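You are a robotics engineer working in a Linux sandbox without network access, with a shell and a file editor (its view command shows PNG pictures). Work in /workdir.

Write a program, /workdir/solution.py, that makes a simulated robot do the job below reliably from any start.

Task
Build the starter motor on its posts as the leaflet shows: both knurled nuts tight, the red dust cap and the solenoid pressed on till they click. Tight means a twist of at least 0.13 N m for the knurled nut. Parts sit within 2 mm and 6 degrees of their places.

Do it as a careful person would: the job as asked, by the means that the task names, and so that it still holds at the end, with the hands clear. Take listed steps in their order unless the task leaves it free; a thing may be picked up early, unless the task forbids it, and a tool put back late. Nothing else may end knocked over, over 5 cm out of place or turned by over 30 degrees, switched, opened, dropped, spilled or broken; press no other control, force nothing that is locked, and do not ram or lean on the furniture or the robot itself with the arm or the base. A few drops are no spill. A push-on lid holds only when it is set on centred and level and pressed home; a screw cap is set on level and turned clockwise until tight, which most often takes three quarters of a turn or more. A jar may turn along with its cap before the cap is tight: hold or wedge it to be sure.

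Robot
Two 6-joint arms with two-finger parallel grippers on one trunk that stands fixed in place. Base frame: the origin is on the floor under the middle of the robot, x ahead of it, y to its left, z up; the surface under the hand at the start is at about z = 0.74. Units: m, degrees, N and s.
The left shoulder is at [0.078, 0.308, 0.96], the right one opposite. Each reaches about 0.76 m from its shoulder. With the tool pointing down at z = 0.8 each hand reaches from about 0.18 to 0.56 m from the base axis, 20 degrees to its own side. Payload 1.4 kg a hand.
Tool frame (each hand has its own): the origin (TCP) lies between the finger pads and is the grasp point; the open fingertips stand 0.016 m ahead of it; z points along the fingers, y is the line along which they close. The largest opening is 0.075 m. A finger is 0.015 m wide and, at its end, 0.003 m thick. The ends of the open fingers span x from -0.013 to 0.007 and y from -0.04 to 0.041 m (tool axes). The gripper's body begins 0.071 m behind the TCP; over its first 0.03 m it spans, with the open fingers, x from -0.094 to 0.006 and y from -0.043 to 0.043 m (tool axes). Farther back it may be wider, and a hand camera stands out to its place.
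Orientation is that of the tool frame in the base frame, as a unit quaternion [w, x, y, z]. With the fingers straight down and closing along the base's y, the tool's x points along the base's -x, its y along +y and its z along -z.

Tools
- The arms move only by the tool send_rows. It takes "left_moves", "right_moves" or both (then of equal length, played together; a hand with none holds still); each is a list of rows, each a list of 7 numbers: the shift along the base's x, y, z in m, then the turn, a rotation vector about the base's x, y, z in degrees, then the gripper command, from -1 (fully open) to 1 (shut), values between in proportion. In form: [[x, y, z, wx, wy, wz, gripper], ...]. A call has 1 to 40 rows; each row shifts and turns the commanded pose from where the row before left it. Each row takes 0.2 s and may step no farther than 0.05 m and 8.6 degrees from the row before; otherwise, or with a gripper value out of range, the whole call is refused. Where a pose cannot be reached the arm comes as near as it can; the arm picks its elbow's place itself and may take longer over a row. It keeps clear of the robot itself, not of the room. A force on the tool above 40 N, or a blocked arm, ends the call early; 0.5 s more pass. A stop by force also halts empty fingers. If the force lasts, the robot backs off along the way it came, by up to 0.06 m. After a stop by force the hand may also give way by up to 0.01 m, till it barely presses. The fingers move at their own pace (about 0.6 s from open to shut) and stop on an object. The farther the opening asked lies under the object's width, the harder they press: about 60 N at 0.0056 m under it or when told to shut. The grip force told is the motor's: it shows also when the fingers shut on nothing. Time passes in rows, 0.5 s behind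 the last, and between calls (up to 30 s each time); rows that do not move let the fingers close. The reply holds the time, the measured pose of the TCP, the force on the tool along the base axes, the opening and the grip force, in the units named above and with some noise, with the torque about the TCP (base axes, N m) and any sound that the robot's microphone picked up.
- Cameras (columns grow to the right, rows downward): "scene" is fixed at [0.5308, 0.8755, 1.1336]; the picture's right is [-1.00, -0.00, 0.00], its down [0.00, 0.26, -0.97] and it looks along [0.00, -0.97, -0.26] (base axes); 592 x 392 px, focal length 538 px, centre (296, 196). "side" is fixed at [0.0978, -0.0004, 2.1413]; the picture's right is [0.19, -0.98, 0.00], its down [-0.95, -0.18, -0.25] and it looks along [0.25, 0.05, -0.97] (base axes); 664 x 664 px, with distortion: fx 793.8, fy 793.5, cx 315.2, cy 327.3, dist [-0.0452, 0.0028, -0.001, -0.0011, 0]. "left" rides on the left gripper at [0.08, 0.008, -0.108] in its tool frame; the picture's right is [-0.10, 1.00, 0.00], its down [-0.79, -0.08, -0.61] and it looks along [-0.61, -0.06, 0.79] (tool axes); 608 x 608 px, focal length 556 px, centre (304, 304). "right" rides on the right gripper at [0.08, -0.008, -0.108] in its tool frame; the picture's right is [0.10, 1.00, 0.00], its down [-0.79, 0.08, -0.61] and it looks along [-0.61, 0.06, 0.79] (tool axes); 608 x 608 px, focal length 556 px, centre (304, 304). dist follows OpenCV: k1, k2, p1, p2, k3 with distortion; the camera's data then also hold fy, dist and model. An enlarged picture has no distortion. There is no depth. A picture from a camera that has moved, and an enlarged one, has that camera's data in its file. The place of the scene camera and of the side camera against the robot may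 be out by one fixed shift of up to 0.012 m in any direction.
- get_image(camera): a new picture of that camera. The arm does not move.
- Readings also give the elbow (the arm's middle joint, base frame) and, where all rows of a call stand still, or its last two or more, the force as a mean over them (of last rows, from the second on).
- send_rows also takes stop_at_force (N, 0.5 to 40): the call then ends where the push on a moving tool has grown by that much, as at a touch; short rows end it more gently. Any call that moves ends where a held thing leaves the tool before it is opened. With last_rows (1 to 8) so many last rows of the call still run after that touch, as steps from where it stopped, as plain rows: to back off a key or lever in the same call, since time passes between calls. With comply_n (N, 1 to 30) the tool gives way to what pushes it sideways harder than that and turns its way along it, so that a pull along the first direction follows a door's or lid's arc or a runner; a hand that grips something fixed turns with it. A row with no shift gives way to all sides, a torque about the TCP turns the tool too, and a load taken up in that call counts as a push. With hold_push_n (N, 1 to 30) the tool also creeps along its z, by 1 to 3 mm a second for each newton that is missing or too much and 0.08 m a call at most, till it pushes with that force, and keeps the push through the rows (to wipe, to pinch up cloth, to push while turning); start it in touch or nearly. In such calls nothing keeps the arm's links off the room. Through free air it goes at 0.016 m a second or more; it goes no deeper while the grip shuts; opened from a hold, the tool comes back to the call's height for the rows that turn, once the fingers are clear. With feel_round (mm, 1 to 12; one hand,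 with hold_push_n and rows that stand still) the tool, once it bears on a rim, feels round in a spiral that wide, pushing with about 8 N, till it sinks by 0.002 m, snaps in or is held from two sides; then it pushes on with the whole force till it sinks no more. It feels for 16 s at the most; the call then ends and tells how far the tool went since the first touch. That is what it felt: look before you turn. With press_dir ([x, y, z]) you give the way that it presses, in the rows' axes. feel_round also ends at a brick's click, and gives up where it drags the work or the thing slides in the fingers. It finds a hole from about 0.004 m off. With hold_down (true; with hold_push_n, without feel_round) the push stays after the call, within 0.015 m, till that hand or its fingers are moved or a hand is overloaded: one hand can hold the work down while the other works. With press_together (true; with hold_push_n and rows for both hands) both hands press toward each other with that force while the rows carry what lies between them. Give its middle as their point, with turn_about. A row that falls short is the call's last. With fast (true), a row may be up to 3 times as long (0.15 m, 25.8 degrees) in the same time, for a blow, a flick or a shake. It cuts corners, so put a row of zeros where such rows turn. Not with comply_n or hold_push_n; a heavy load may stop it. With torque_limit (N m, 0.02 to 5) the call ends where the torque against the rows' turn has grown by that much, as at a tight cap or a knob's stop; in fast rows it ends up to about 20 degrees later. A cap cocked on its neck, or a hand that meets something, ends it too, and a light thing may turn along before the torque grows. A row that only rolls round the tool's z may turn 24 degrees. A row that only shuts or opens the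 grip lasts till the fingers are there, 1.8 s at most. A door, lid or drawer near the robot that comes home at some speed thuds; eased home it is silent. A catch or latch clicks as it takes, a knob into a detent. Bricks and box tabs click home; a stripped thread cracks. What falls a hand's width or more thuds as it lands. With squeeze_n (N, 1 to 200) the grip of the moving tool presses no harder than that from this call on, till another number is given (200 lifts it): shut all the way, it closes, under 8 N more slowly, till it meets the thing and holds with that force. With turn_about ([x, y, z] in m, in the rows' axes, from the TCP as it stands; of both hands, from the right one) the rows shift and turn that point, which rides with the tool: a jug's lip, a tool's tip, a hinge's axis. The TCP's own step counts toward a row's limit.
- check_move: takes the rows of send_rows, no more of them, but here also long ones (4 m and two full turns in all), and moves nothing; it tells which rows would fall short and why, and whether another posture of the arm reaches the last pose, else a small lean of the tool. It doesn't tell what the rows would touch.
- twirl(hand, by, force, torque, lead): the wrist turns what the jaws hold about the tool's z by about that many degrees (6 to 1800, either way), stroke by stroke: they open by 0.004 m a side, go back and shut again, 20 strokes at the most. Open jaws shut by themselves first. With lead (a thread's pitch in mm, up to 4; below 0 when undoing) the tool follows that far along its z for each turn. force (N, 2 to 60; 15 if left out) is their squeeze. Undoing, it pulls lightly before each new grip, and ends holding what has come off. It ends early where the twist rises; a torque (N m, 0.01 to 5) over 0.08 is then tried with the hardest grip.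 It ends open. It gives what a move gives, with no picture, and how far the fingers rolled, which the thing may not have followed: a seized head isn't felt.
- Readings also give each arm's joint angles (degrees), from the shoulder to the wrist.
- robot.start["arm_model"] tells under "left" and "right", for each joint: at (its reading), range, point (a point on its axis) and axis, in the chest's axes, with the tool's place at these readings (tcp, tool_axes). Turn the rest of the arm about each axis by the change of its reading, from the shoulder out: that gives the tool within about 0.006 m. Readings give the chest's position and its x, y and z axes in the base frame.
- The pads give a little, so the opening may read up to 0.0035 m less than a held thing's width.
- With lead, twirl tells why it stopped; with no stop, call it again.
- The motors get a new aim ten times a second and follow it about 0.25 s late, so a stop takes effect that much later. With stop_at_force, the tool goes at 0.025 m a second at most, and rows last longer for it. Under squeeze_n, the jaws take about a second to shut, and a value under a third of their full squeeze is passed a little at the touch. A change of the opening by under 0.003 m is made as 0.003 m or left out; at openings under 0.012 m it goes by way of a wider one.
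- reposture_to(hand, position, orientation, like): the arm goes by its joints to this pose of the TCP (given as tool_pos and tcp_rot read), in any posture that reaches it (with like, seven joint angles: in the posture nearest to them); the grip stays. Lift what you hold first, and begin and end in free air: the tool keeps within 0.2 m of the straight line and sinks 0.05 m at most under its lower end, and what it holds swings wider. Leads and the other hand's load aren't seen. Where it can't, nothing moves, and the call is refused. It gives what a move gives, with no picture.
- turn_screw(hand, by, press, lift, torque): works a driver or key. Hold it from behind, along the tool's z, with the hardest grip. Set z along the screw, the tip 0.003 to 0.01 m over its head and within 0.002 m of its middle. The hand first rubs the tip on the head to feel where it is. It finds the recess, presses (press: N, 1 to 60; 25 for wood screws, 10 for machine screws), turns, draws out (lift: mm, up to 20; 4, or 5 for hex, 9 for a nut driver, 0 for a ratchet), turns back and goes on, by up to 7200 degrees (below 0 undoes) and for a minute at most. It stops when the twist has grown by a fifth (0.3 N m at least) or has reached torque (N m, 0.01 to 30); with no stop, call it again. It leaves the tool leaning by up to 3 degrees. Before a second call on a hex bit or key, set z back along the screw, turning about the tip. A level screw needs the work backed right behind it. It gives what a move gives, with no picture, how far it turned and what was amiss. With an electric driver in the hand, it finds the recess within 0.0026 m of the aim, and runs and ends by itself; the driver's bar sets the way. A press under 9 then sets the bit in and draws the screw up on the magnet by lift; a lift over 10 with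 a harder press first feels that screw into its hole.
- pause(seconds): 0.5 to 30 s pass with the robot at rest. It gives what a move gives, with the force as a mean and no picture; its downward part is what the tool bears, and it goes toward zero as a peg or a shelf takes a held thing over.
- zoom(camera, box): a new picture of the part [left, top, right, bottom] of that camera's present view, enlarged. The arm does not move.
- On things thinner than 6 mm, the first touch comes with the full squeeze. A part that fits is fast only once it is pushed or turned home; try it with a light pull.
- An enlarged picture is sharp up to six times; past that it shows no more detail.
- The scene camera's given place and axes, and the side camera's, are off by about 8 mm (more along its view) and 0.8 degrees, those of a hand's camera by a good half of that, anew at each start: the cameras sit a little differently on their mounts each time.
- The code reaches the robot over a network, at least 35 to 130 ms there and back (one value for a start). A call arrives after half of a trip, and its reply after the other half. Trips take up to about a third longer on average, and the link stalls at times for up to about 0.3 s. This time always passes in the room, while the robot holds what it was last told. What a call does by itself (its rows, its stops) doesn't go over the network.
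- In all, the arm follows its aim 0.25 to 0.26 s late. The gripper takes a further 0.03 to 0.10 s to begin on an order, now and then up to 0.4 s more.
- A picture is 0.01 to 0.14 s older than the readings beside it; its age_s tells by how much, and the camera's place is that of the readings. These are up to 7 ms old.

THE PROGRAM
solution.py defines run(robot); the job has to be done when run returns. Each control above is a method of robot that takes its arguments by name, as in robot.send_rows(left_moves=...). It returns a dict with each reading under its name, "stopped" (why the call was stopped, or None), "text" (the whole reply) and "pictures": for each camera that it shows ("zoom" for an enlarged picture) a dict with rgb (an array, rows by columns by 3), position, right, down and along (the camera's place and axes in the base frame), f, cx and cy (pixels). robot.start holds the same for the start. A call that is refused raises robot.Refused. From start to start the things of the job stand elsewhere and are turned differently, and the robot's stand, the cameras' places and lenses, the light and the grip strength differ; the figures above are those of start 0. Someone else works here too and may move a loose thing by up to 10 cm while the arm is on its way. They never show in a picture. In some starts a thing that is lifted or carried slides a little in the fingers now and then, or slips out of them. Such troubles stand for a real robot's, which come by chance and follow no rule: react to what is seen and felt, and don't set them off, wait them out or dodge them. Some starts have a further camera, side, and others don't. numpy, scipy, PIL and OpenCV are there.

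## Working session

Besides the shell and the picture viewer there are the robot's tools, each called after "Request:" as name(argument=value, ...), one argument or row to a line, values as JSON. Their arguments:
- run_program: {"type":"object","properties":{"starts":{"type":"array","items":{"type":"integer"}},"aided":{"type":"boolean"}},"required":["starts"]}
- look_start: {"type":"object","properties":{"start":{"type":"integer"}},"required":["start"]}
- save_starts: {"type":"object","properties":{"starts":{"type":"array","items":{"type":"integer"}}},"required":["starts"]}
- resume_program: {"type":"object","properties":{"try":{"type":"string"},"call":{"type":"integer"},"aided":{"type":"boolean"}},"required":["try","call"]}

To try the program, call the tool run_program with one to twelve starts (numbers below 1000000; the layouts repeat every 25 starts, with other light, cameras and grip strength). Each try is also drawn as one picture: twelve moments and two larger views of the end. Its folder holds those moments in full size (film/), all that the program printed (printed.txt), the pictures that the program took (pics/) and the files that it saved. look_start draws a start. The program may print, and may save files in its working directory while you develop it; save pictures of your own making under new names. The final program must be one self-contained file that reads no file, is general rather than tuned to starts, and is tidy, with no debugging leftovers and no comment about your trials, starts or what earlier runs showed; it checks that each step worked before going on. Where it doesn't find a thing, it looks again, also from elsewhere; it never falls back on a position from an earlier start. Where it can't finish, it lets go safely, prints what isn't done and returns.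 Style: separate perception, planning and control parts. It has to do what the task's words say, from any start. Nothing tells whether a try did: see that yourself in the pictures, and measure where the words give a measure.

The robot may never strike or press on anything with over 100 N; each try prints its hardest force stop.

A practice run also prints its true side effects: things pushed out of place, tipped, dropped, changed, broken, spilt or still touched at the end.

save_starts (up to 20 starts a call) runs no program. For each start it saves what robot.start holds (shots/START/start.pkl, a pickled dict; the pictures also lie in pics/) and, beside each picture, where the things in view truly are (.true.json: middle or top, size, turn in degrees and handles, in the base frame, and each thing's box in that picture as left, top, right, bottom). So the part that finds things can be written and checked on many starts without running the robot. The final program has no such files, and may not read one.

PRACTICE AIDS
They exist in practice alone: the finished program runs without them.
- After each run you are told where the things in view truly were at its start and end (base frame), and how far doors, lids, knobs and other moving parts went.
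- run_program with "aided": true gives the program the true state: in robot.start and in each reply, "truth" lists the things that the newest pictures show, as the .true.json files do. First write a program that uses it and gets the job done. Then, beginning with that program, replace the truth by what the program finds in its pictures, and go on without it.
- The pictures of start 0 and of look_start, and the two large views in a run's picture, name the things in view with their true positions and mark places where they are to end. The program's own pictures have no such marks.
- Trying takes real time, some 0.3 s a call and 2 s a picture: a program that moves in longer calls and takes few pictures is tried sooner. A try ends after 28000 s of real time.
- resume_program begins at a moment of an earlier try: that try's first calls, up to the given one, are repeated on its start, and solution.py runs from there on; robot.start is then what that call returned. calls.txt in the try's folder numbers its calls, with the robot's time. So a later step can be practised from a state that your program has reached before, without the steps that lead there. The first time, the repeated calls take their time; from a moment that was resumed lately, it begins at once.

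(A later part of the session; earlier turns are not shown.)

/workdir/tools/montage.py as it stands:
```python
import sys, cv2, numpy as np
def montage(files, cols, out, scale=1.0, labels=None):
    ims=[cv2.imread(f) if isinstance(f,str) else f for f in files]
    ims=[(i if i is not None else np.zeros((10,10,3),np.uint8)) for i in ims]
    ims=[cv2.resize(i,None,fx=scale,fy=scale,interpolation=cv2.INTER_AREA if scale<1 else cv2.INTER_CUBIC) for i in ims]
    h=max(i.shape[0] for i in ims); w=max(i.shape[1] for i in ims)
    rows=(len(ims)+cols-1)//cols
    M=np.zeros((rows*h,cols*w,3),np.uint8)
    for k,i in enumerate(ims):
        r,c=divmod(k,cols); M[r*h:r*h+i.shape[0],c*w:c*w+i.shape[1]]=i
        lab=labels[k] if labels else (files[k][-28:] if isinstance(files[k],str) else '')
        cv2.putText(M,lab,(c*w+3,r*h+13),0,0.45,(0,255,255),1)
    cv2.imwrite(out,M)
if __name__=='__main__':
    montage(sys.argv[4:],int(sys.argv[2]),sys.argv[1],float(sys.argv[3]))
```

```bash
cd /workdir; cat runs/052_start99/printed.txt | head -60; ls runs/052_start99/pics | grep png | tr '\n' ' ' | head -c 3000; echo; grep -n "FORK" src/d_parts.py src/h_grasps.py src/i_routes.py src/n_handling.py src/k_sight.py; sed -n 1,173p src/d_parts.py
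```

```text
Trying again, since the grip has missed the shift fork.
Trying again, since the shift fork is not where it was.
Trying again, since the shift fork can't be found.
Trying again, since the shift fork is not where it was.
Trying again, since the shift fork can't be gripped where it seems to lie.
Trying again, since the shift fork can't be gripped where it seems to lie.
Trying again, since the shift fork can't be found.
Trying again, since the shift fork can't be found.
Stopped, since the shift fork could not be put in its place. Not done: fit the shift fork, fit the ring gear, fit the planet carrier, fit the planet gear, fit the planet gear, fit the planet gear, fit the gear cover plate, fit the armature, fit the field frame, fit the brush plate, fit the end bracket, fit the dust cap, fit the knurled nut, fit the knurled nut, fit the solenoid plunger, fit the return spring, fit the solenoid, tighten the nuts.
000_left.png 000_right.png 000_scene.png 000_side.png 004_left.png 007_left.png 009_left.png 013_right.png 016_right.png 018_right.png 021_right.png 023_right.png 026_right.png 028_right.png 031_right.png 034_left.png 037_left.png 039_left.png 042_left.png 046_right.png 048_right.png 051_right.png 053_right.png 056_right.png 058_right.png 061_right.png 064_zoom.png 066_zoom.png 071_zoom.png 085_right.png 086_zoom.png 089_right.png 090_zoom.png 105_right.png 106_zoom.png 111_left.png 123_left.png 129_right.png 130_zoom.png 133_right.png 135_right.png 137_right.png 142_left.png 144_left.png 146_left.png 148_zoom.png 151_zoom.png 153_left.png 155_left.png 157_left.png 160_zoom.png 162_zoom.png 164_left.png 166_left.png 168_left.png 171_left.png 174_right.png 176_right.png 178_right.png 180_right.png 184_left.png 186_left.png 188_zoom.png 190_zoom.png 194_right.png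 196_right.png 198_right.png 202_right.png 203_zoom.png 205_right.png 207_right.png 210_left.png 212_left.png 214_left.png 217_left.png 219_zoom.png 221_zoom.png 226_zoom.png 231_right.png 232_zoom.png 234_right.png 236_right.png 239_right.png 243_left.png 245_left.png 247_left.png 249_zoom.png 251_zoom.png 254_left.png 256_left.png 258_left.png 260_zoom.png 262_zoom.png 266_right.png 267_zoom.png 270_left.png 272_left.png 274_left.png 276_left.png 278_left.png 280_left.png 283_zoom.png 285_zoom.png 287_left.png 289_left.png 291_left.png 293_zoom.png 295_zoom.png 298_left.png 300_left.png 302_left.png 305_right.png 307_right.png 309_right.png 311_right.png 313_right.png 315_right.png 318_left.png 321_zoom.png 323_zoom.png 325_zoom.png 327_zoom.png 331_right.png 332_zoom.png 335_left.png 337_left.png 339_left.png 341_left.png 343_left.png 345_left.png 347_zoom.png 349_zoom.png 352_left.png 354_left.png 356_left.png 358_left.png 360_left.png 362_left.png 365_right.png 367_right.png 369_right.png 371_right.png 373_right.png 375_right.png 378_right.png 380_right.png 382_right.png 384_right.png 387_zoom.png 389_zoom.png 391_left.png 394_left.png 396_left.png 398_zoom.png 400_zoom.png 403_right.png 404_zoom.png 407_left.png 409_left.png 411_left.png 413_left.png 416_left.png 418_left.png 420_zoom.png 422_zoom.png 424_left.png 426_left.png 428_left.png 430_left.png 432_left.png 434_left.png 436_left.png 439_right.png 442_right.png 444_right.png 446_right.png 448_right.png 450_right.png 453_zoom.png 455_zoom.png 457_zoom.png 459_zoom.png 
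src/d_parts.py:92:FORK = Kind("shift fork", fork_solids(), bar(7.55, 4.3, 16, (3.5, 0), 90) + bar(12.2, 4.3, 16, (3.5, 0), 0), 5, period=360,
src/d_parts.py:136:KINDS = (PINION, FORK, RING, CARRIER, PLANET, COVER, ARMATURE, FRAME, BRUSH_PLATE, BRACKET, CAP, NUT, PLUNGER, SPRING,
src/d_parts.py:148:         Step(FORK, (0, -27.8, 46, -90), [Gate(58.7, 4, 0.9), Gate(52.5, 0, 1.3)], 8),
from c_solids import *
from collections import namedtuple

TABLE_HEIGHT, BOARD_THICKNESS = 0.74, 12 * MM
BOARD_HALF, BOARD_MIDDLE = np.array([0.15, 0.275]), np.array([24.7, -14.85, -0.8]) * MM
STUD, SEAT, PIN_CIRCLE = 38.0, -58.0, 13.5
FULL_OPENING = 75 * MM
FINGER_SECTIONS = np.array([(16, 5.4, -5.45, 2.7), (5.5, 5.6, -14.9, 4.35), (-14.5, 7.4, -28.9, 6.55),
                            (-36, 7.4, -51.4, 15.6), (-51.5, 7.4, -77.4, 22), (-54.5, 7.4, -95, 23), (-71, 7.4, -96, 25)])


def finger_shape(side):
    """A finger in the tool frame, its pad at y = 0. Each section gives z, front x, back x and thickness."""
    outlines = [[(front, 0, z), (front, side * thick, z), (back, side * thick, z), (back, 0, z)]
                for z, front, back, thick in FINGER_SECTIONS]
    return Shape([Block(a, b, "black") for a, b in zip(outlines, outlines[1:])])


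FINGERS = {side: finger_shape(side) for side in (-1, 1)}
GRIPPER_BODY = Shape([box(-95, 7, -46, 46, -91, -67, "black"), box(-93, -73, -16, 16, -112, -91, "black"),
                      Tube(29, -195, -91, "black", at=(-44, 0))])
CAMERA_BODY = Shape([box(-20, 76, -12, 12, -131, -119, "black"),
                     Block(*([(x, y, z) for x, z in ((89, -105), (104, -120), (85, -139), (70, -124))]
                             for y in (-22, 22)), "black")])


def gripper_bodies(tool, width):
    return [(FINGERS[side], tool @ pose(p=EY * side * width / 2)) for side in (-1, 1)] + [(GRIPPER_BODY, tool)]


def housing_shape():
    """The housing on its posts. Its frame is the bench frame: z up from the board along the motor's axis."""
    slot, seat_slot, seat = (-90, 27), (90, 45), (0, SEAT)
    solids = [Tube(32, 53, 63, "steel", 26.25, (0.4, 0.5, 0, 1.2), notch=slot),
              Tube(32, 43, 53, "steel", 19.75, (0.5, 0.4), notch=slot),
              Tube(26.25, 43, 54, "steel", 18.55, (0, 0, 0, 1.2), notch=slot),
              Tube(22.4, 7.6, 43, "steel", 18.55, (1,)), Tube(18.55, 7.6, 11, "steel", 5.5),
              Tube(23, 54, 63, "steel", 11.35, (0.4, 0.4, 0, 1.2), at=seat, notch=seat_slot),
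              Tube(23, 43, 54, "steel", 5.6, (0.5, 0.4), at=seat, notch=seat_slot),
              Tube(9.9, -0.8, 43, "black", at=(0, -64))]
    for k in (-1, 1):
        post = (k * 53, 0)
        solids += [Tube(2.9, 54, 170, "steel", bevels=(0, 1), at=(k * STUD, 0)), Tube(9.9, -0.8, 43, "black", at=post),
                   Tube(10.95, 43, 54, "steel", 5.4, (0.4, 0.4), at=post),
                   Tube(5, 43, 56, "steel", bevels=(0, 1), at=post),
                   box(k * 30, k * 46, -9.05, 9.05, 43, 54, "steel"), box(k * 6.6, k * 15.5, -41, -28, 43, 62.7, "steel")]
    return Shape(solids, slot=SLOT)


SLOT = box(-6.55, 6.55, -56, -16, 45, 63.5, "steel")
HOUSING = housing_shape()
BOARD_TOP = Shape([box(-150, 150, -275, 275, -1.2, -1, "board").placed(pose(p=BOARD_MIDDLE))])

# A place to grip: its width and extent along the part's axis (mm), where its middle lies in the tool's x and y
# (mm), the turns about the part's axis at which it exists (None: all round), and how the fingers are turned askew
# to it (a rotation vector).
Hold = namedtuple("Hold", "width z0 z1 at turns skew", defaults=((0, 0), None, (0, 0, 0)))


class Kind:
    """A kind of part. period is the turn after which it looks the same (0: any); flips: the same upside down."""

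    def __init__(self, name, solids, holds, grams, period=0, flips=False, squeeze=40, stands=True, lying_tilt=90):
        self.name, self.shape, self.holds = name, Shape(solids), holds
        self.grams, self.period, self.flips, self.squeeze = grams, period, flips, squeeze
        self.stands, self.lying_tilt = stands, lying_tilt
        self.height = self.shape.skin[:, 2].max()


def fork_solids():
    solids = [box(-12, 31.5, -4, 4, 0, 4.3, "white"), box(-0.25, 7.3, -6.1, 6.1, 4.3, 16, "white"),
              prism([(-11.8, 8.2), (-11.8, -8.2), (-15.7, -3.65), (-15.7, 3.65)], 0, 4.3, "white")]
    for k in (-1, 1):
        solids += [prism([(-31.5, k * 15.1), (-19.5, k * 15.1), (-22.7, k * 11.6), (-31.5, k * 11.6)], 0, 4.3, "white"),
                   prism([(-19.5, k * 15.1), (-11.8, k * 8.2), (-15.7, k * 3.65), (-22.7, k * 11.6)], 0, 4.3, "white")]
    return solids


def bar(width, z0, z1, middle, angle):
    """Holds, from either side, on a bar that runs at an angle through a point."""
    return [Hold(width, z0, z1, (turn(EZ, -a) @ [*middle, 0])[:2], (a,)) for a in (angle, angle + 180)]


def walls(width, z0, z1, radius):
    return [Hold(width, z0, z1, (0, k * radius)) for k in (-1, 1)]


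QUARTERS, THIRDS = (0, 90, 180, 270), (0, 120, 240)
PINION = Kind("pinion drive", [Tube(12.8, 0, 14.1, "dark", 5.2, rough=1.2), Tube(18, 14.1, 34.4, "brass", 5.2, (0.4, 0.4)),
                               Tube(11, 34.4, 41.9, "dark", 5.2, (0, 0.3, 0, 1.5))],
              [Hold(22, 34.4, 42), Hold(36, 14, 34)], 180)
FORK = Kind("shift fork", fork_solids(), bar(7.55, 4.3, 16, (3.5, 0), 90) + bar(12.2, 4.3, 16, (3.5, 0), 0), 5, period=360,
            lying_tilt=0)
RING = Kind("ring gear", [Tube(26, 0, 3.9, "blue", 5.2, (0.6, 0, 0, 1.6)), Tube(26, 3.9, 20, "blue", 22.2, (0, 0, 0, 1)),
                          Tube(22.2, 3.9, 16, "blue", 21.4, outline=False)], [Hold(52, 1, 20), *walls(3.8, 5, 20, 24.1)], 55)
CARRIER = Kind("planet carrier", [Tube(5, 0, 55, "steel", bevels=(2,)), Tube(18.95, 55, 58.9, "steel", bevels=(0.6, 0.6))]
               + [Tube(2.45, 58.9, 67.1, "steel", bevels=(0, 0.6), at=heading(a)[:2] * PIN_CIRCLE) for a in THIRDS],
               [Hold(37.9, 55.3, 58.7), Hold(10, 2, 55)], 50, period=120, stands=False, lying_tilt=76)
PLANET = Kind("planet gear", [Tube(8.5, 0, 8, "dark", 2.68, rough=0.4)], [Hold(16, 0, 8)], 10, flips=True, squeeze=25)
TOOTH_PITCH = 24
TOOTHED_PLANET = Shape([Tube(7.03, 0, 8.1, "dark", 2.69)] + [Tooth((6.88, 1.05), (8.49, 0.4), 8.1, a, "dark") for a in range(0, 360, TOOTH_PITCH)])
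COVER = Kind("gear cover plate", [Tube(22, 0, 3, "brass", 5.5, (1,)), Tube(26, 3, 5, "brass", 5.5, (0.3, 0.3)),
                                  Tube(10, 5, 13, "brass", 5.5, (0, 0.3, 0, 1.5))], [Hold(20, 5, 13)], 80,
             lying_tilt=0)
ARMATURE = Kind("armature", [Tube(5.2, 0, 8.8, "dark", rough=0.5), Tube(5.1, 8.8, 24.3, "steel"),
                             Tube(18.7, 24.3, 32.2, "copper", rough=0.5), Tube(21.3, 32.2, 64.3, "dark", rough=0.4),
                             Tube(18.7, 64.3, 71, "copper", rough=0.5), Tube(12.4, 71, 87, "copper", rough=0.3),
                             Tube(4, 87, 102, "steel", bevels=(0, 1.2))],
                [Hold(24.6, 71, 87), Hold(42.4, 32, 64), Hold(8, 87, 101)], 480, squeeze=60, stands=False)
LABEL = Label(30.1, 31.3, 51.6, 180, 48.25)
FRAME = Kind("field frame", [Tube(30, 0, 80, "black", 26.36, (0.4, 0.4, 1.2, 1.2)),
                             Tube(26.36, 14, 66, "black", 22.2, (0, 0, 1.2, 1.2)), LABEL],
             [Hold(60, 0, 80), *walls(3.64, 66, 80, 28.2)], 460, period=360, squeeze=60)
BRUSH_PLATE = Kind("brush plate", [Tube(26, 0, 4, "brown", 13.25, (1,)), Tube(30, 4, 6, "brown", 13.25, (0.4, 0.4))]
                   + [box(14.75, 23.75, -5, 5, 6, 14, "gold", yaw=a) for a in QUARTERS]
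                   + [box(12.9, 14.75, -3.75, 3.75, 7.5, 13, "black", yaw=a) for a in QUARTERS],
                   [Hold(47.5, 6, 14, turns=QUARTERS), Hold(60, 4, 6)], 30, period=90, lying_tilt=0)
BRACKET = Kind("end bracket", [Tube(29.9, 0, 10, "steel", 26.5, (0.4, 0.3)), Tube(29.9, 10, 14, "steel", 4.26, (0.3, 0.4)),
                               Tube(9.9, 14, 24, "steel", 4.26, (0, 0.4))]
               + [Tube(7.95, 8, 14, "steel", 3.3, (0.3, 0.3), at=(k * STUD, 0), notch=(90 + 90 * k, 40)) for k in (-1, 1)]
               + [box(k * 28, k * 33, -6.5, 6.5, 8, 14, "steel") for k in (-1, 1)],
               [Hold(20, 14, 24), Hold(60, 0, 14)], 90, period=180, lying_tilt=0)
CAP = Kind("dust cap", [Tube(13, 0, 9.5, "red", 10, (0.3, 0.2)), Tube(13, 9.5, 12, "red", 0, (0.2, 1))],
           [Hold(26, 0, 11)], 5, squeeze=20)
NUT = Kind("knurled nut", [Tube(7.05, 0, 1.9, "gold", 3.3, (0.45, 0, 0.8)), Tube(8.9, 1.9, 12, "gold", 3.3, rough=0.25)],
           [Hold(18, 1.9, 12)], 15, squeeze=25)
PLUNGER = Kind("solenoid plunger", [Tube(11, 0, 34, "steel", bevels=(1, 1.3)), Tube(3.9, 34, 45, "steel", bevels=(0, 1.2))],
               [Hold(22, 0, 33), Hold(8, 34, 44)], 60)
SPRING = Kind("return spring", [Tube(6.05, 0, 20.6, "dark", 5.05, rough=0.3)], [Hold(12.6, 0, 20.6)], 5, flips=True, squeeze=15)
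SOLENOID = Kind("solenoid", [Tube(21, 0, 48, "brass", 11.35, (0.3, 0.3, 2)), Tube(20, 48, 62, "black", 0, (0, 2))]
                + [prism([heading(a)[:2] * 6.4 + (k * 10, 0) for a in range(0, 360, 60)], 62, 65.8, "copper") for k in (-1, 1)]
                + [Tube(3.4, 65.8, 72.6, "copper", at=(k * 10, 0)) for k in (-1, 1)], [Hold(42, 0, 48)], 300, period=180, squeeze=60)
HOLDERS = Shape([Tube(13.7, -0.8, top, "white", 5.5, (0, 0.5, 0, 0.8), at=at) for at, top in (((133.2, -80.3), 40.7), ((124.5, 120.1), 20.7))])
LEAFLET = Shape([Block(*([(x + dx, y, z) for x, y, z in ((0, -210, 2), (0, 210, 2), (149, 210, 259), (149, -210, 259))]
                         for dx in (4, 0)), "white")])
KINDS = (PINION, FORK, RING, CARRIER, PLANET, COVER, ARMATURE, FRAME, BRUSH_PLATE, BRACKET, CAP, NUT, PLUNGER, SPRING,
         SOLENOID)

# A tight spot on a part's way down: the height of its foot there, the height on the part that meets the spot, the
# play (all mm), and whether the spot belongs to the step's base rather than to the housing.
Gate = namedtuple("Gate", "height lead play on_base", defaults=(False,))
# A step of the leaflet. seat: x, y, z (mm) and turn of the part in the bench frame. slide: how far above its seat
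# the part is guided well enough to be let go. base: an earlier part, with play of its own, that this one goes onto.
# tilts: how the tool may lean against the part's axis. lean: how far the part is held leaning toward the motor's axis.
ANY_TILT = -180, 180
Step = namedtuple("Step", "kind seat gates slide base tilts lean", defaults=(None, ANY_TILT, 0))
STEPS = [Step(PINION, (0, 0, 11, 0), [Gate(40, 14, 1.7)], 22),
         Step(FORK, (0, -27.8, 46, -90), [Gate(58.7, 4, 0.9), Gate(52.5, 0, 1.3)], 8),
         Step(RING, (0, 0, 54, 0), [Gate(63, 0, 2.0)], 4),
         Step(CARRIER, (0, 0, 3, 0), [Gate(58, 0, 2.2)], 36),
         *[Step(PLANET, (*heading(a)[:2] * PIN_CIRCLE, 62, 0), [Gate(74, 0, 1.5, True), Gate(70, 0, 0.9, True)], 10, CARRIER,
                (-45, -10), 7) for a in THIRDS],
         Step(COVER, (0, 0, 71, 0), [Gate(74, 0, 1.8)], 0),
         Step(ARMATURE, (0, 0, 62, 0), [Gate(84, 0, 1.6)], 0),
         Step(FRAME, (0, 0, 63, 0), [Gate(170, 0, 4), Gate(112, 14, 2.2, True), Gate(76, 0, 1.5)], 4, ARMATURE),
         Step(BRUSH_PLATE, (0, 0, 139, 45), [Gate(170, 0, 4), Gate(149, 0, 1.0, True)], 0, ARMATURE),
         Step(BRACKET, (0, 0, 145, 0), [Gate(162, 8, 1.3)], 4),
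         Step(CAP, (0, 0, 160, 0), [Gate(169, 0, 1.0)], 0),
         *[Step(NUT, (k * STUD, 0, 159, 0), [Gate(170, 0, 1.2)], 0) for k in (1, -1)],
         Step(PLUNGER, (0, SEAT, 54, 0), [Gate(63, 0, 1.7)], 3),
         Step(SPRING, (0, SEAT, 88.7, 0), [Gate(99.7, 0, 1.9, True)], 4, PLUNGER),
         Step(SOLENOID, (0, SEAT, 63, 0), [Gate(110, 0, 4, True), Gate(88, 0, 2.5, True)], 0, PLUNGER)]


def seat_pose(step):
    return pose(turn(EZ, step.seat[3]), np.array(step.seat[:3]) * MM)


def steps_of(kind):
    return [step for step in STEPS if step.kind is kind]


PLANET_SET = Shape([solid.placed(seat_pose(step)) for step in steps_of(PLANET) for solid in PLANET.shape.solids])
```

```bash
cd /workdir; sed -n 100,135p runs/052_start99/calls.txt | cut -c1-220; python3 tools/montage.py scratch/m.png 3 0.75 runs/052_start99/pics/{130,151,162,188,190,226}_zoom.png
```

```text
100 251.2 s get_image
101 252.2 s send_rows
102 254.1 s send_rows
103 257.9 s send_rows
104 259.3 s send_rows
105 263.5 s send_rows
106 263.6 s get_image
107 263.7 s zoom
108 265.8 s send_rows
109 265.9 s get_image
110 271.5 s send_rows
111 271.6 s get_image
112 274.6 s send_rows
113 274.7 s get_image
114 280.0 s send_rows
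115 281.1 s send_rows
116 284.8 s send_rows
117 284.9 s get_image
118 286.9 s send_rows
119 287.0 s get_image
120 289.0 s send_rows
121 289.1 s get_image
122 291.3 s send_rows
123 291.4 s zoom
124 295.0 s send_rows
125 295.1 s zoom
126 301.8 s send_rows
127 301.8 s get_image
128 305.1 s send_rows
129 305.1 s get_image
130 307.0 s send_rows
131 307.1 s get_image
132 312.4 s send_rows
133 312.4 s zoom
134 315.5 s send_rows
135 315.6 s zoom
```

View /workdir/scratch/m.png

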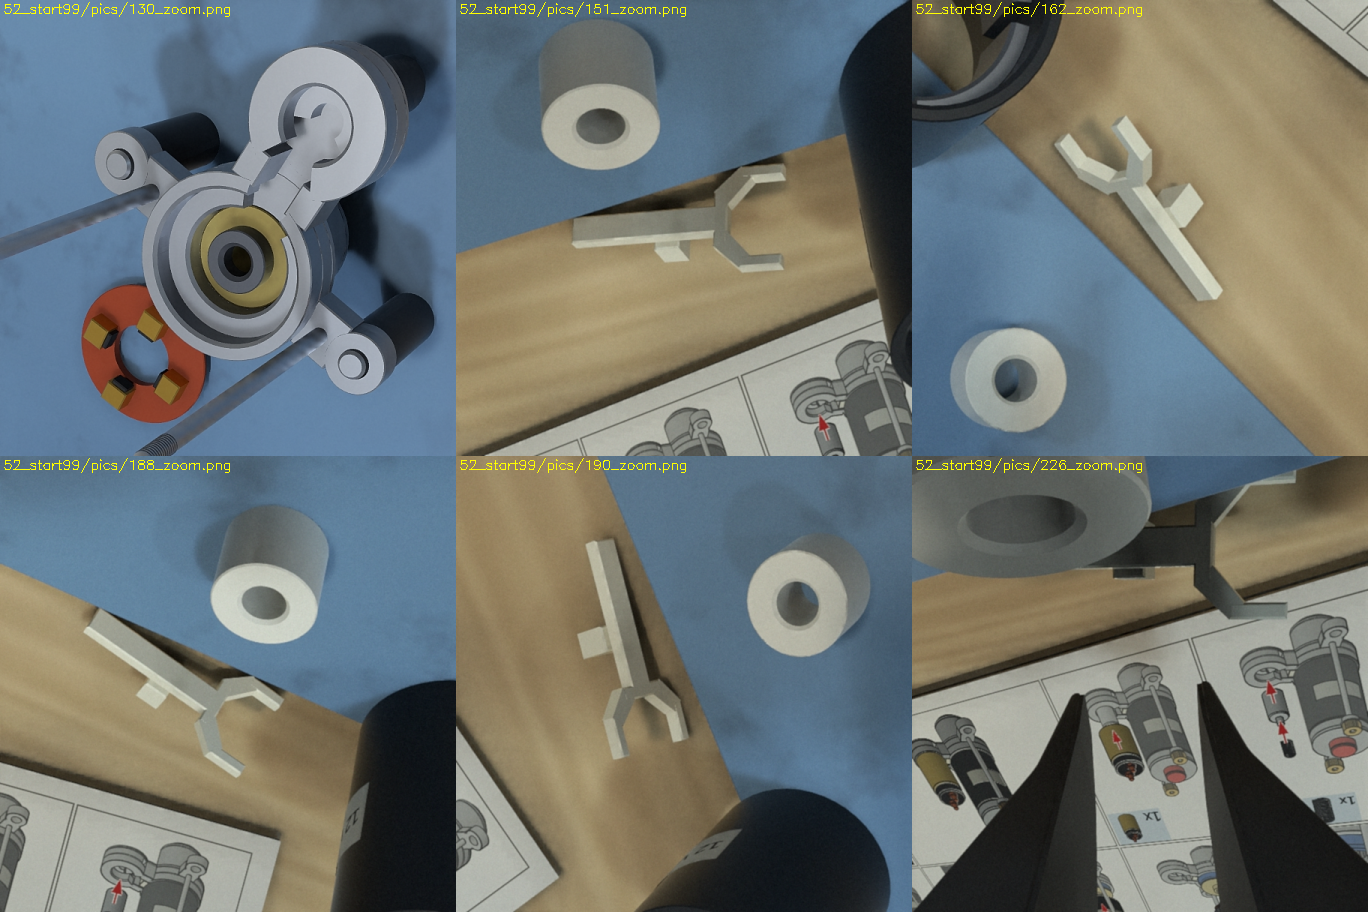

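```bash
cd /workdir; cat src/h_grasps.py
```

```text
from g_world import *

SPIN_STEP, PAD_LENGTH = 15, 26 * MM
TYPICAL_SQUEEZE_COST = 0.3
# A planet has to stand out so far under the fingertips to catch its pin before they meet the ring's rim.
PLANET_LEAD = 4.8 * MM


def leaning_tool(azimuth, tilt):
    """Tool axes with the fingers leaning from straight down toward a heading, closing level."""
    z = heading(azimuth) * math.sin(math.radians(tilt)) - EZ * math.cos(math.radians(tilt))
    y = heading(azimuth + 90)
    return np.column_stack([cross(y, z), y, z])


def spins(turns):
    poses = np.tile(np.eye(4), (len(turns), 1, 1))
    poses[:, :3, :3] = Rotation.from_euler("z", np.reshape(turns, (-1, 1)), degrees=True).as_matrix()
    return poses


def symmetries(kind):
    """The motions that leave a part looking the same."""
    turns = spins(np.arange(0, 360, kind.period or SPIN_STEP))
    return np.concatenate([turns, end_for_end(kind) @ turns]) if kind.flips else turns


def spun_toward(kind, T, other):
    """Of the poses in which a part looks as it does at T, the one that is turned most like another."""
    poses = T @ spins(np.arange(0, 360, kind.period or 2))
    return poses[np.einsum("nij,ij->n", poses[:, :3, :3], other[:3, :3]).argmax()]


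def end_for_end(kind):
    return pose(turn(EX, 180), EZ * kind.height)


# An aim of the tool at a hold is a row of: its turn about the part's axis, its tilt, a point of its pads (mm from their
# middle, and from their tips), and the height on the part (mm) that this point is put at.
def usual_aims(kind, hold):
    span = hold.z1 - hold.z0
    heights = np.arange(hold.z0 - 4, hold.z1 + 6, 1.5) if span < 15 else np.linspace(hold.z0 + 4, hold.z1 - 4, 6)
    turns = [a for a in hold.turns or range(0, 360, SPIN_STEP) if a < (kind.period or 1)]
    aims = list(itertools.product(turns, range(-130, 141, 10), [0], [5] + [13] * (span > 11), heights))
    if kind in (NUT, SPRING):
        aims += itertools.product([0], (-140, -130, -120, 120, 130, 140), [0], [2.5], heights)
    if kind is PLANET:
        aims += itertools.product([0], range(-45, -9, 5), [-4.8], [0], [hold.z1 - 2.3])
    return np.array(aims, float)


def random_aims(hold, seed, count=20000):
    rng = np.random.default_rng(seed)
    turns = rng.choice(hold.turns, count) if hold.turns else rng.uniform(0, 360, count)
    return np.c_[turns, rng.uniform((-180, -4, 0.3, hold.z0 - 2), (180, 4, 9, hold.z1 + 2), (count, 4))]


def aimed_tools(hold, aims):
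    """The poses of the tool, in the part's frame, for some aims at a hold."""
    turns, tilt, aside, depth, height = aims.T
    tools = np.tile(np.eye(4), (len(aims), 1, 1))
    axes = Rotation.from_rotvec(hold.skew, degrees=True) * Rotation.from_euler("ZY", np.c_[turns, 180 - tilt], degrees=True)
    tools[:, :3, :3] = axes.as_matrix()
    points = spins(turns)[:, :3, :2] @ hold.at + np.outer(height, EZ)
    tools[:, :3, 3] = (points - axes.apply(np.c_[aside, 0 * aside, 16 - depth])) * MM
    return tools


def skew_slack(hold):
    """How much farther apart the pads may bear for closing askew. A round hold is the same from all round its axis."""
    if hold.turns:
        return math.radians(np.linalg.norm(hold.skew)) * PAD_LENGTH
    return math.radians(np.linalg.norm(hold.skew[:2])) * min((hold.z1 - hold.z0) * MM, PAD_LENGTH)


def pad_contact(hold, aims):
    """Length (mm) and middle height of the line along which the pads touch a hold, allowing for a small miss."""
    _, tilt, aside, depth, height = aims.T[..., None]
    heights, lengths = np.arange(hold.z0 + 0.25, hold.z1, 0.5), []
    sin, cos = np.sin(np.radians(tilt)), np.cos(np.radians(tilt))
    for miss in (-1.5, 1.5, 0):
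        x, z = aside - miss * cos - (heights - height) * sin, 16 - depth + miss * sin - (heights - height) * cos
        front, back = (np.interp(z, FINGER_SECTIONS[::-1, 0], FINGER_SECTIONS[::-1, k]) for k in (1, 2))
        touching = (np.abs(z) < 16) & (x < front) & (x > np.maximum(back, -12))
        lengths.append(0.5 * touching.sum(1))
    return np.min(lengths, 0), touching @ heights / np.maximum(touching.sum(1), 1)


# A way to hold a part: the tool's pose in the part's frame, its cost, the width and the height at which the pads bear,
# the tool's tilt, whether only the corners of the fingers hold, and how much narrower the grip may turn out.
Grip = namedtuple("Grip", "tool cost width contact tilt shallow slack", defaults=(0.0,))


def least_contact(kind, hold):
    return min(1.2 if kind is PLANET else 3.5 if kind.grams > 12 else 2.5, hold.z1 - hold.z0 - 0.8)


def grips_at(kind, hold, aims, least):
    """The grips for those of some aims at a hold that give a least length (mm) of contact."""
    length, height = pad_contact(hold, aims)
    tools, width = aimed_tools(hold, aims), hold.width * MM + skew_slack(hold)
    part = Obstacles([(kind.shape, np.eye(4))])

    def clear(rows, *misses):
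        for miss in misses:
            if rows.any():
                rows[rows] = part.clearance(raised(tools[rows], EZ * miss * MM), width + 2 * MM, width + 4 * MM, enough=MM) > 0.3 * MM
        return rows

    good = clear(length >= least, 0)
    forgiving = clear(good.copy(), -1.2, 1.2)
    _, tilt, _, depth, _ = aims.T
    cost = (1 + kind.grams / 140) * (2 / np.maximum(length, 1) - 0.08) + 0.15 * (depth < 10) + 0.5 * ~forgiving
    cost += 0.4 * bool(hold.at[1] and not hold.turns) + 0.03 * np.linalg.norm(hold.skew)
    return [Grip(tools[k], cost[k], width, height[k] * MM, tilt[k], depth[k] == 0, skew_slack(hold)) for k in np.flatnonzero(good)]


class Grips:
    """Some grips on a kind of part, as arrays. Each makes a group with those that differ only by the part's symmetry."""

    def __init__(self, kind, grips, taken=False):
        motions, self.taken = symmetries(kind), taken
        self.listed, self.groups, self.group = grips, len(grips), np.repeat(np.arange(len(grips)), len(motions))
        tools, self.cost, self.width, self.contact, self.tilt, self.shallow, slack = (np.array(column)[self.group] for column in zip(*grips))
        self.tools, self.shut = np.tile(motions, (len(grips), 1, 1)) @ tools, self.width - slack


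@functools.lru_cache(2)
def grips_of(kind):
    return Grips(kind, [grip for hold in kind.holds for grip in grips_at(kind, hold, usual_aims(kind, hold), least_contact(kind, hold))])


class Load(Thing):
    """A part in a hand: its pose in the tool frame, and the grip that it was taken with."""

    def __init__(self, kind, T, grip):
        super().__init__(kind, T)
        self.grip, self.width = grip, grip.width

    def grips(self):
        """The grip as it is now."""
        return Grips(self.kind, [self.grip._replace(tool=inv(self.T), cost=0.0)], taken=True)


def raised(tools, by):
    tools = np.array(tools)
    tools[..., :3, 3] += by
    return tools


def raised_along(tool, shifts):
    return raised(np.tile(tool, (len(shifts), 1, 1)), shifts)


def comes_from_above(tools):
    return (np.abs(tools[:, 2, 1]) < 0.55) & (tools[:, 2, 2] < 0.2)


def reach_cost(hand, tools):
    """How awkward tool poses are for an arm; infinite where it can't take them."""
    q, margin = solve_joints(hand, tools)
    cost = 2.0 / np.maximum(margin, 1) + 0.3 * (np.abs(q[:, 4] - 90) / 60) ** 2 + 0.1 * (q[:, 5] / 100) ** 2
    cost += (np.maximum(55 - q[:, 2], 0) / 16) ** 2
    room = trunk_gap(hand, tools)
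    return np.where((margin > 4.5) & (room > 3 * MM), cost + 0.5 * (room < 18 * MM), np.inf)


# How the hand comes to a part or leaves it: the grip used, how far above the pose the part is let go, the opening,
# the straight way of the open hand into free air, and that of the hand with the part once it has lifted it free.
Access = namedtuple("Access", "cost index lift opening way carry")


def headroom(others, shape, T):
    """How far a part has to rise from a pose to come free of any holder that it is in, and of all else close round it."""
    points = others.points.reshape(-1, 3)
    level = points * [1, 1, 0] + EZ * apply(T, shape.middle)[2]
    around = shape.hull_distance(apply(inv(T), level)) < 3 * MM
    return max(points[around, 2].max(initial=0) - apply(T, shape.skin)[:, 2].min() + 5 * MM, 10 * MM)


class Setting:
    """A part, and all that is in the way of a hand that moves it."""

    def __init__(self, world, thing):
        self.world, self.thing, self.others = world, thing, world.obstacles(without=thing)


class Site:
    """A pose of a part, and what each grip costs there. The costs are guesses until they have been checked.

    At a tight site, as on the motor, the hand keeps only a little distance from other things."""

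    def __init__(self, setting, T, step=None, grips=None, tight=False):
        self.setting, self.world, self.thing, self.others = setting, setting.world, setting.thing, setting.others
        self.T, self.up, self.step, self.grips = T, T[2, :3], step, grips or grips_of(self.thing.kind)
        self.headroom = (step.gates[0].height - step.seat[2] + 12) * MM if step else headroom(self.others, self.thing.kind.shape, T)
        self.lifts = np.unique(np.linspace(0, step.slide if step else 0, 8).round()) * MM
        if self.thing.kind is PLANET and step:
            self.lifts = self.lifts[-1:]
        self.tight = tight or self.world.on_motor(apply(T, self.thing.kind.shape.middle))
        self.least, self.margins = (0.7 * MM, (2.0, 4.0)) if self.tight else (2.5 * MM, (5.0, 9.0))
        self.checked, self.costs = {}, {hand: self.guess(hand) for hand in HANDS}

    def tools(self, rows):
        return self.T @ self.grips.tools[rows]

    def guess(self, hand):
        tools, kind = self.T @ self.grips.tools, self.thing.kind
        cost = np.full(len(tools), np.inf)
        least, most = self.step.tilts if self.step else ANY_TILT
        rows = np.flatnonzero(comes_from_above(tools) & (self.grips.tilt >= least) & (self.grips.tilt <= most))
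        if self.step and kind is PLANET:
            rows = rows[self.grips.shallow[rows]]
            rows = rows[transformed(self.grips.tools[rows], gripper_points(self.grips.width[rows]))[..., 2].min(1) > PLANET_LEAD]
        cost[rows] = reach_cost(hand, tools[rows]) * (1 + self.grips.shallow[rows])
        if self.step and kind is PLANET:
            cost += 0.06 * np.maximum(-15 - self.grips.tilt, 0)
        if not self.step and not self.grips.taken:
            rows = np.flatnonzero(np.isfinite(cost) & self.grips.shallow)
            cost[rows[~self.can_touch_down(tools[rows])]] = np.inf
        rows = np.flatnonzero(np.isfinite(cost))
        cost[rows] += 0.5 * reach_cost(hand, raised(tools[rows], EZ * self.headroom))
        above_ground = ground_clearance(self.world, tools[rows], self.grips.width[rows] + 2 * self.margins[0] * MM)
        cost[rows] += np.where(above_ground > 1.4 * MM, 2 * MM / np.maximum(above_ground, MM) - 0.05, np.inf)
        cost += 1.2 * self.world.failures_near(hand, tools)
        moment = 0.12 * kind.grams * np.abs(self.grips.contact - kind.height / 2) * math.hypot(*self.T[:2, 2])
        return cost + 1.5 * np.abs(tools[:, 2, 1]) + moment + moment ** 3 + TYPICAL_SQUEEZE_COST

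    def can_touch_down(self, tools):
        """Whether the fingertips can be set on the ground round a part that lies flat, with nothing else touching."""
        world, middle = self.world, apply(self.T, self.thing.kind.shape.middle)
        level = world.ground(middle)
        if abs(self.T[2, 2]) < 0.99 or middle[2] - level > 8 * MM or not len(tools):
            return np.zeros(len(tools), bool)
        points = transformed(tools, gripper_points(np.full(len(tools), 30 * MM)))
        sink = points[..., 2].min(1) - level
        heights = points[..., 2] - sink[:, None]
        free = (heights > world.ground(points, 7 * MM) - 0.1 * MM) & ((heights > level + MM) | (world.ground(points, -3 * MM) >= level))
        return free.all(1) & (self.others.clearance(raised(tools, -np.outer(sink, EZ)), 16 * MM, 30 * MM, enough=3 * MM) > 2 * MM)

    def best_of_groups(self, hand):
        return self.costs[hand].reshape(self.grips.groups, -1).min(1)

    def check(self, hand, group):
        """The best access with a grip of a group, or None where checking it has made it dearer."""
        rows = np.flatnonzero((self.grips.group == group) & np.isfinite(self.costs[hand]))
        rows = rows[np.argsort(self.costs[hand][rows])]
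        if (hand, rows[0]) in self.checked:
            return self.checked[hand, rows[0]]
        cramped = self.others.wrist_clearance(hand, self.tools(rows)) < 2 * MM
        if cramped.any():
            self.costs[hand][rows[cramped]] = np.inf
            return None
        rows = np.array([k for k in rows[:8] if (hand, k) not in self.checked])
        widths, shut = self.grips.width[rows], self.grips.shut[rows]
        least, margins = self.least, self.margins
        best = {}
        for lift, margin in itertools.product(self.lifts[::-1], margins):
            live = np.array([(lift, margin) == (self.lifts[-1], margins[0]) or k in best for k in rows])
            openings = np.minimum(widths[live] + 2 * margin * MM, FULL_OPENING)
            room = self.others.clearance(raised(self.tools(rows[live]), EZ * lift), shut[live], openings, enough=8 * MM)
            for k, opening, space in zip(rows[live], openings, room):
                cost = least / max(space, 1e-4) * 1.5 + 1.2 * lift / max(self.lifts[-1], 15 * MM) + 0.1 * (margin == margins[0])
                if space > least and (k not in best or cost < best[k][0]):
                    best[k] = cost, lift, opening
        for k in rows:
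            crowding, *ways = self.ways_out(hand, k, *best[k][1:]) if k in best else [np.inf]
            self.costs[hand][k] += crowding + best.get(k, [0])[0] - TYPICAL_SQUEEZE_COST
            self.checked[hand, k] = Access(self.costs[hand][k], k, *best[k][1:], *ways) if crowding < np.inf else None
        return None

    def ways_out(self, hand, index, lift, opening):
        """The cost of the ways into free air, and these ways: that of the open hand, and that of the hand with the part."""
        tool, width, shape = self.tools(index), self.grips.width[index], self.thing.kind.shape
        crowding, way = way_out(hand, raised(tool, EZ * lift), opening, [self.others, Obstacles([(shape, self.T)])])
        rising = raised_along(tool, np.outer(np.linspace(lift, self.headroom, 6)[1:], EZ))
        if way is None or self.others.clearance(rising, self.grips.shut[index], width, enough=2 * MM).min() < 0.8 * MM:
            return np.inf, None, None
        more, carry = way_out(hand, rising[-1], width, [self.others], (shape, inv(self.grips.tools[index])))
        return crowding + more, way, carry


def way_out(hand, tool, opening, obstacles, load=None):
    """The cost of the best straight way that takes a hand into free air (up, back along its fingers, or aslant), and that
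    way. The farther the hand is on it, the more room it should have from the first of the obstacles."""
    closing, back = tool[:3, 1], -tool[:3, 2]
    lengths = np.array([4, 10, 18, 28, 40, 55, 70, 85, 100, 120, 140, 160]) * MM
    aside, wanted, best = unit(cross(closing, EZ)), np.minimum(0.7 * MM + 0.1 * lengths, 7 * MM), (np.inf, None)
    for direction in [unit(EZ - closing[2] * closing), back, unit(back + EZ)] + [unit(EZ + k * aside) for k in (1, -1)]:
        tools = raised_along(tool, np.outer(lengths, direction))
        rooms = [some.clearance(tools, opening, opening, load) for some in obstacles]
        room = np.min([obstacles[0].wrist_clearance(hand, tools), *rooms], 0)
        good = np.minimum.accumulate(room) > (2.5 if load else 0.7) * MM
        good &= np.minimum.accumulate(solve_joints(hand, tools)[1]) > 3
        good &= (np.minimum.accumulate(room[::-1])[::-1] > 11 * MM) & (lengths > 25 * MM)
        if good.any():
            cost = 0.6 * max((wanted / rooms[0])[:good.argmax() + 1].max() - 1, 0)
            best = (cost, direction * lengths[good.argmax()]) if cost < best[0] - 0.2 else best
        if best[0] < 0.2:
            break
    return best


def within_reach(site, tools):
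    """Which of some tool poses, in the frame of a part, either hand can take where the part lies."""
    tools = site.T @ tools
    rows = np.flatnonzero(comes_from_above(tools))
    return rows[np.isfinite(np.minimum(*(reach_cost(hand, tools[rows]) for hand in HANDS)))]


def has_room(site, tools, width, slack=0.0):
    """Whether an open hand has room at each of some tool poses, in the frame of a part."""
    tools, opening = site.T @ tools, width + slack + 2 * site.margins[0] * MM
    free = ground_clearance(site.world, tools, opening) > 1.4 * MM
    if free.any():
        free[free] = site.others.clearance(tools[free], width, opening, enough=3 * MM) > site.least
    return free


def end_grips(site, count=12000):
    """Grips on the two ends of a short, round part that lies on its side."""
    kind = site.thing.kind
    if kind not in (NUT, PLANET, CAP, SPRING, PINION) or abs(site.T[2, 2]) > 0.5:
        return []
    face = min(hold.width for hold in kind.holds) / 2 * MM
    turns, beyond, aside = np.random.default_rng(0).uniform((0, -face, -face - 5 * MM), (360, face, face + 5 * MM), (count, 3)).T
    overlap = 0.8 * face - np.hypot(np.maximum(np.abs(aside) - 5.4 * MM, 0), np.maximum(-beyond, 0))
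    across = pose(np.column_stack([EY, EZ, EX]), EZ * kind.height / 2 - EX * 16 * MM)
    tools = spins(turns) @ raised_along(across, np.c_[beyond, aside, 0 * aside])
    rows = within_reach(site, tools)
    rows = rows[(overlap[rows] > 3 * MM) & has_room(site, tools[rows], kind.height)]
    costs = 0.8 + (np.abs(aside) - beyond) / face / 2
    return [Grip(tools[k], costs[k], kind.height, kind.height / 2, 90, False) for k in rows[np.argsort(costs[rows])][:40]]


def spare_grips(site, skews=(0,) * 8):
    """Grips for a loose part that is hard to get at: those of very many, drawn at random, that fit where it lies.

    They may be askew about the vertical by some angles. Then the part turns into line, or is held by its corners."""
    kind, fitting = site.thing.kind, end_grips(site)
    for hold, (seed, skew) in itertools.product(kind.holds, enumerate(skews)):
        hold = hold._replace(skew=site.up * skew)
        aims, least = random_aims(hold, seed), least_contact(kind, hold) * (0.6 if site.tight and kind.grams < 12 else 1)
        tools = aimed_tools(hold, aims)
        rows = within_reach(site, tools)[:3000]
        rows = rows[pad_contact(hold, aims[rows])[0] >= least][:1500]
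        rows = rows[has_room(site, tools[rows], hold.width * MM, skew_slack(hold))][:25]
        fitting += grips_at(kind, hold, aims[rows], least) if len(rows) else []
    return fitting and Grips(kind, fitting)


class InHand:
    """The start of a route for a part that a hand holds already."""

    def __init__(self, world, hand, load):
        self.setting, self.hand, self.grips, self.up = Setting(world, load), hand, load.grips(), -load.T[2, :3]

    def best_of_groups(self, hand):
        return np.array([0.0 if hand == self.hand else np.inf])

    def check(self, hand, group):
        return True


Transfer = namedtuple("Transfer", "cost hand source target take give")


def transfer_costs(source, target):
    style = source.grips.cost.reshape(source.grips.groups, -1)[:, 0]
    return np.array([style + source.best_of_groups(hand) + target.best_of_groups(hand) for hand in HANDS])


def best_transfer(source, target, at_most=np.inf):
    """The cheapest way to carry a part from one site to another in one grip."""
    while True:
        costs = transfer_costs(source, target)
        side, group = np.unravel_index(costs.argmin(), costs.shape)
        if not costs[side, group] < at_most:
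            return None
        give = target.check(HANDS[side], group)
        take = give and source.check(HANDS[side], group)
        if take:
            return Transfer(costs[side, group], HANDS[side], source, target, take, give)
```

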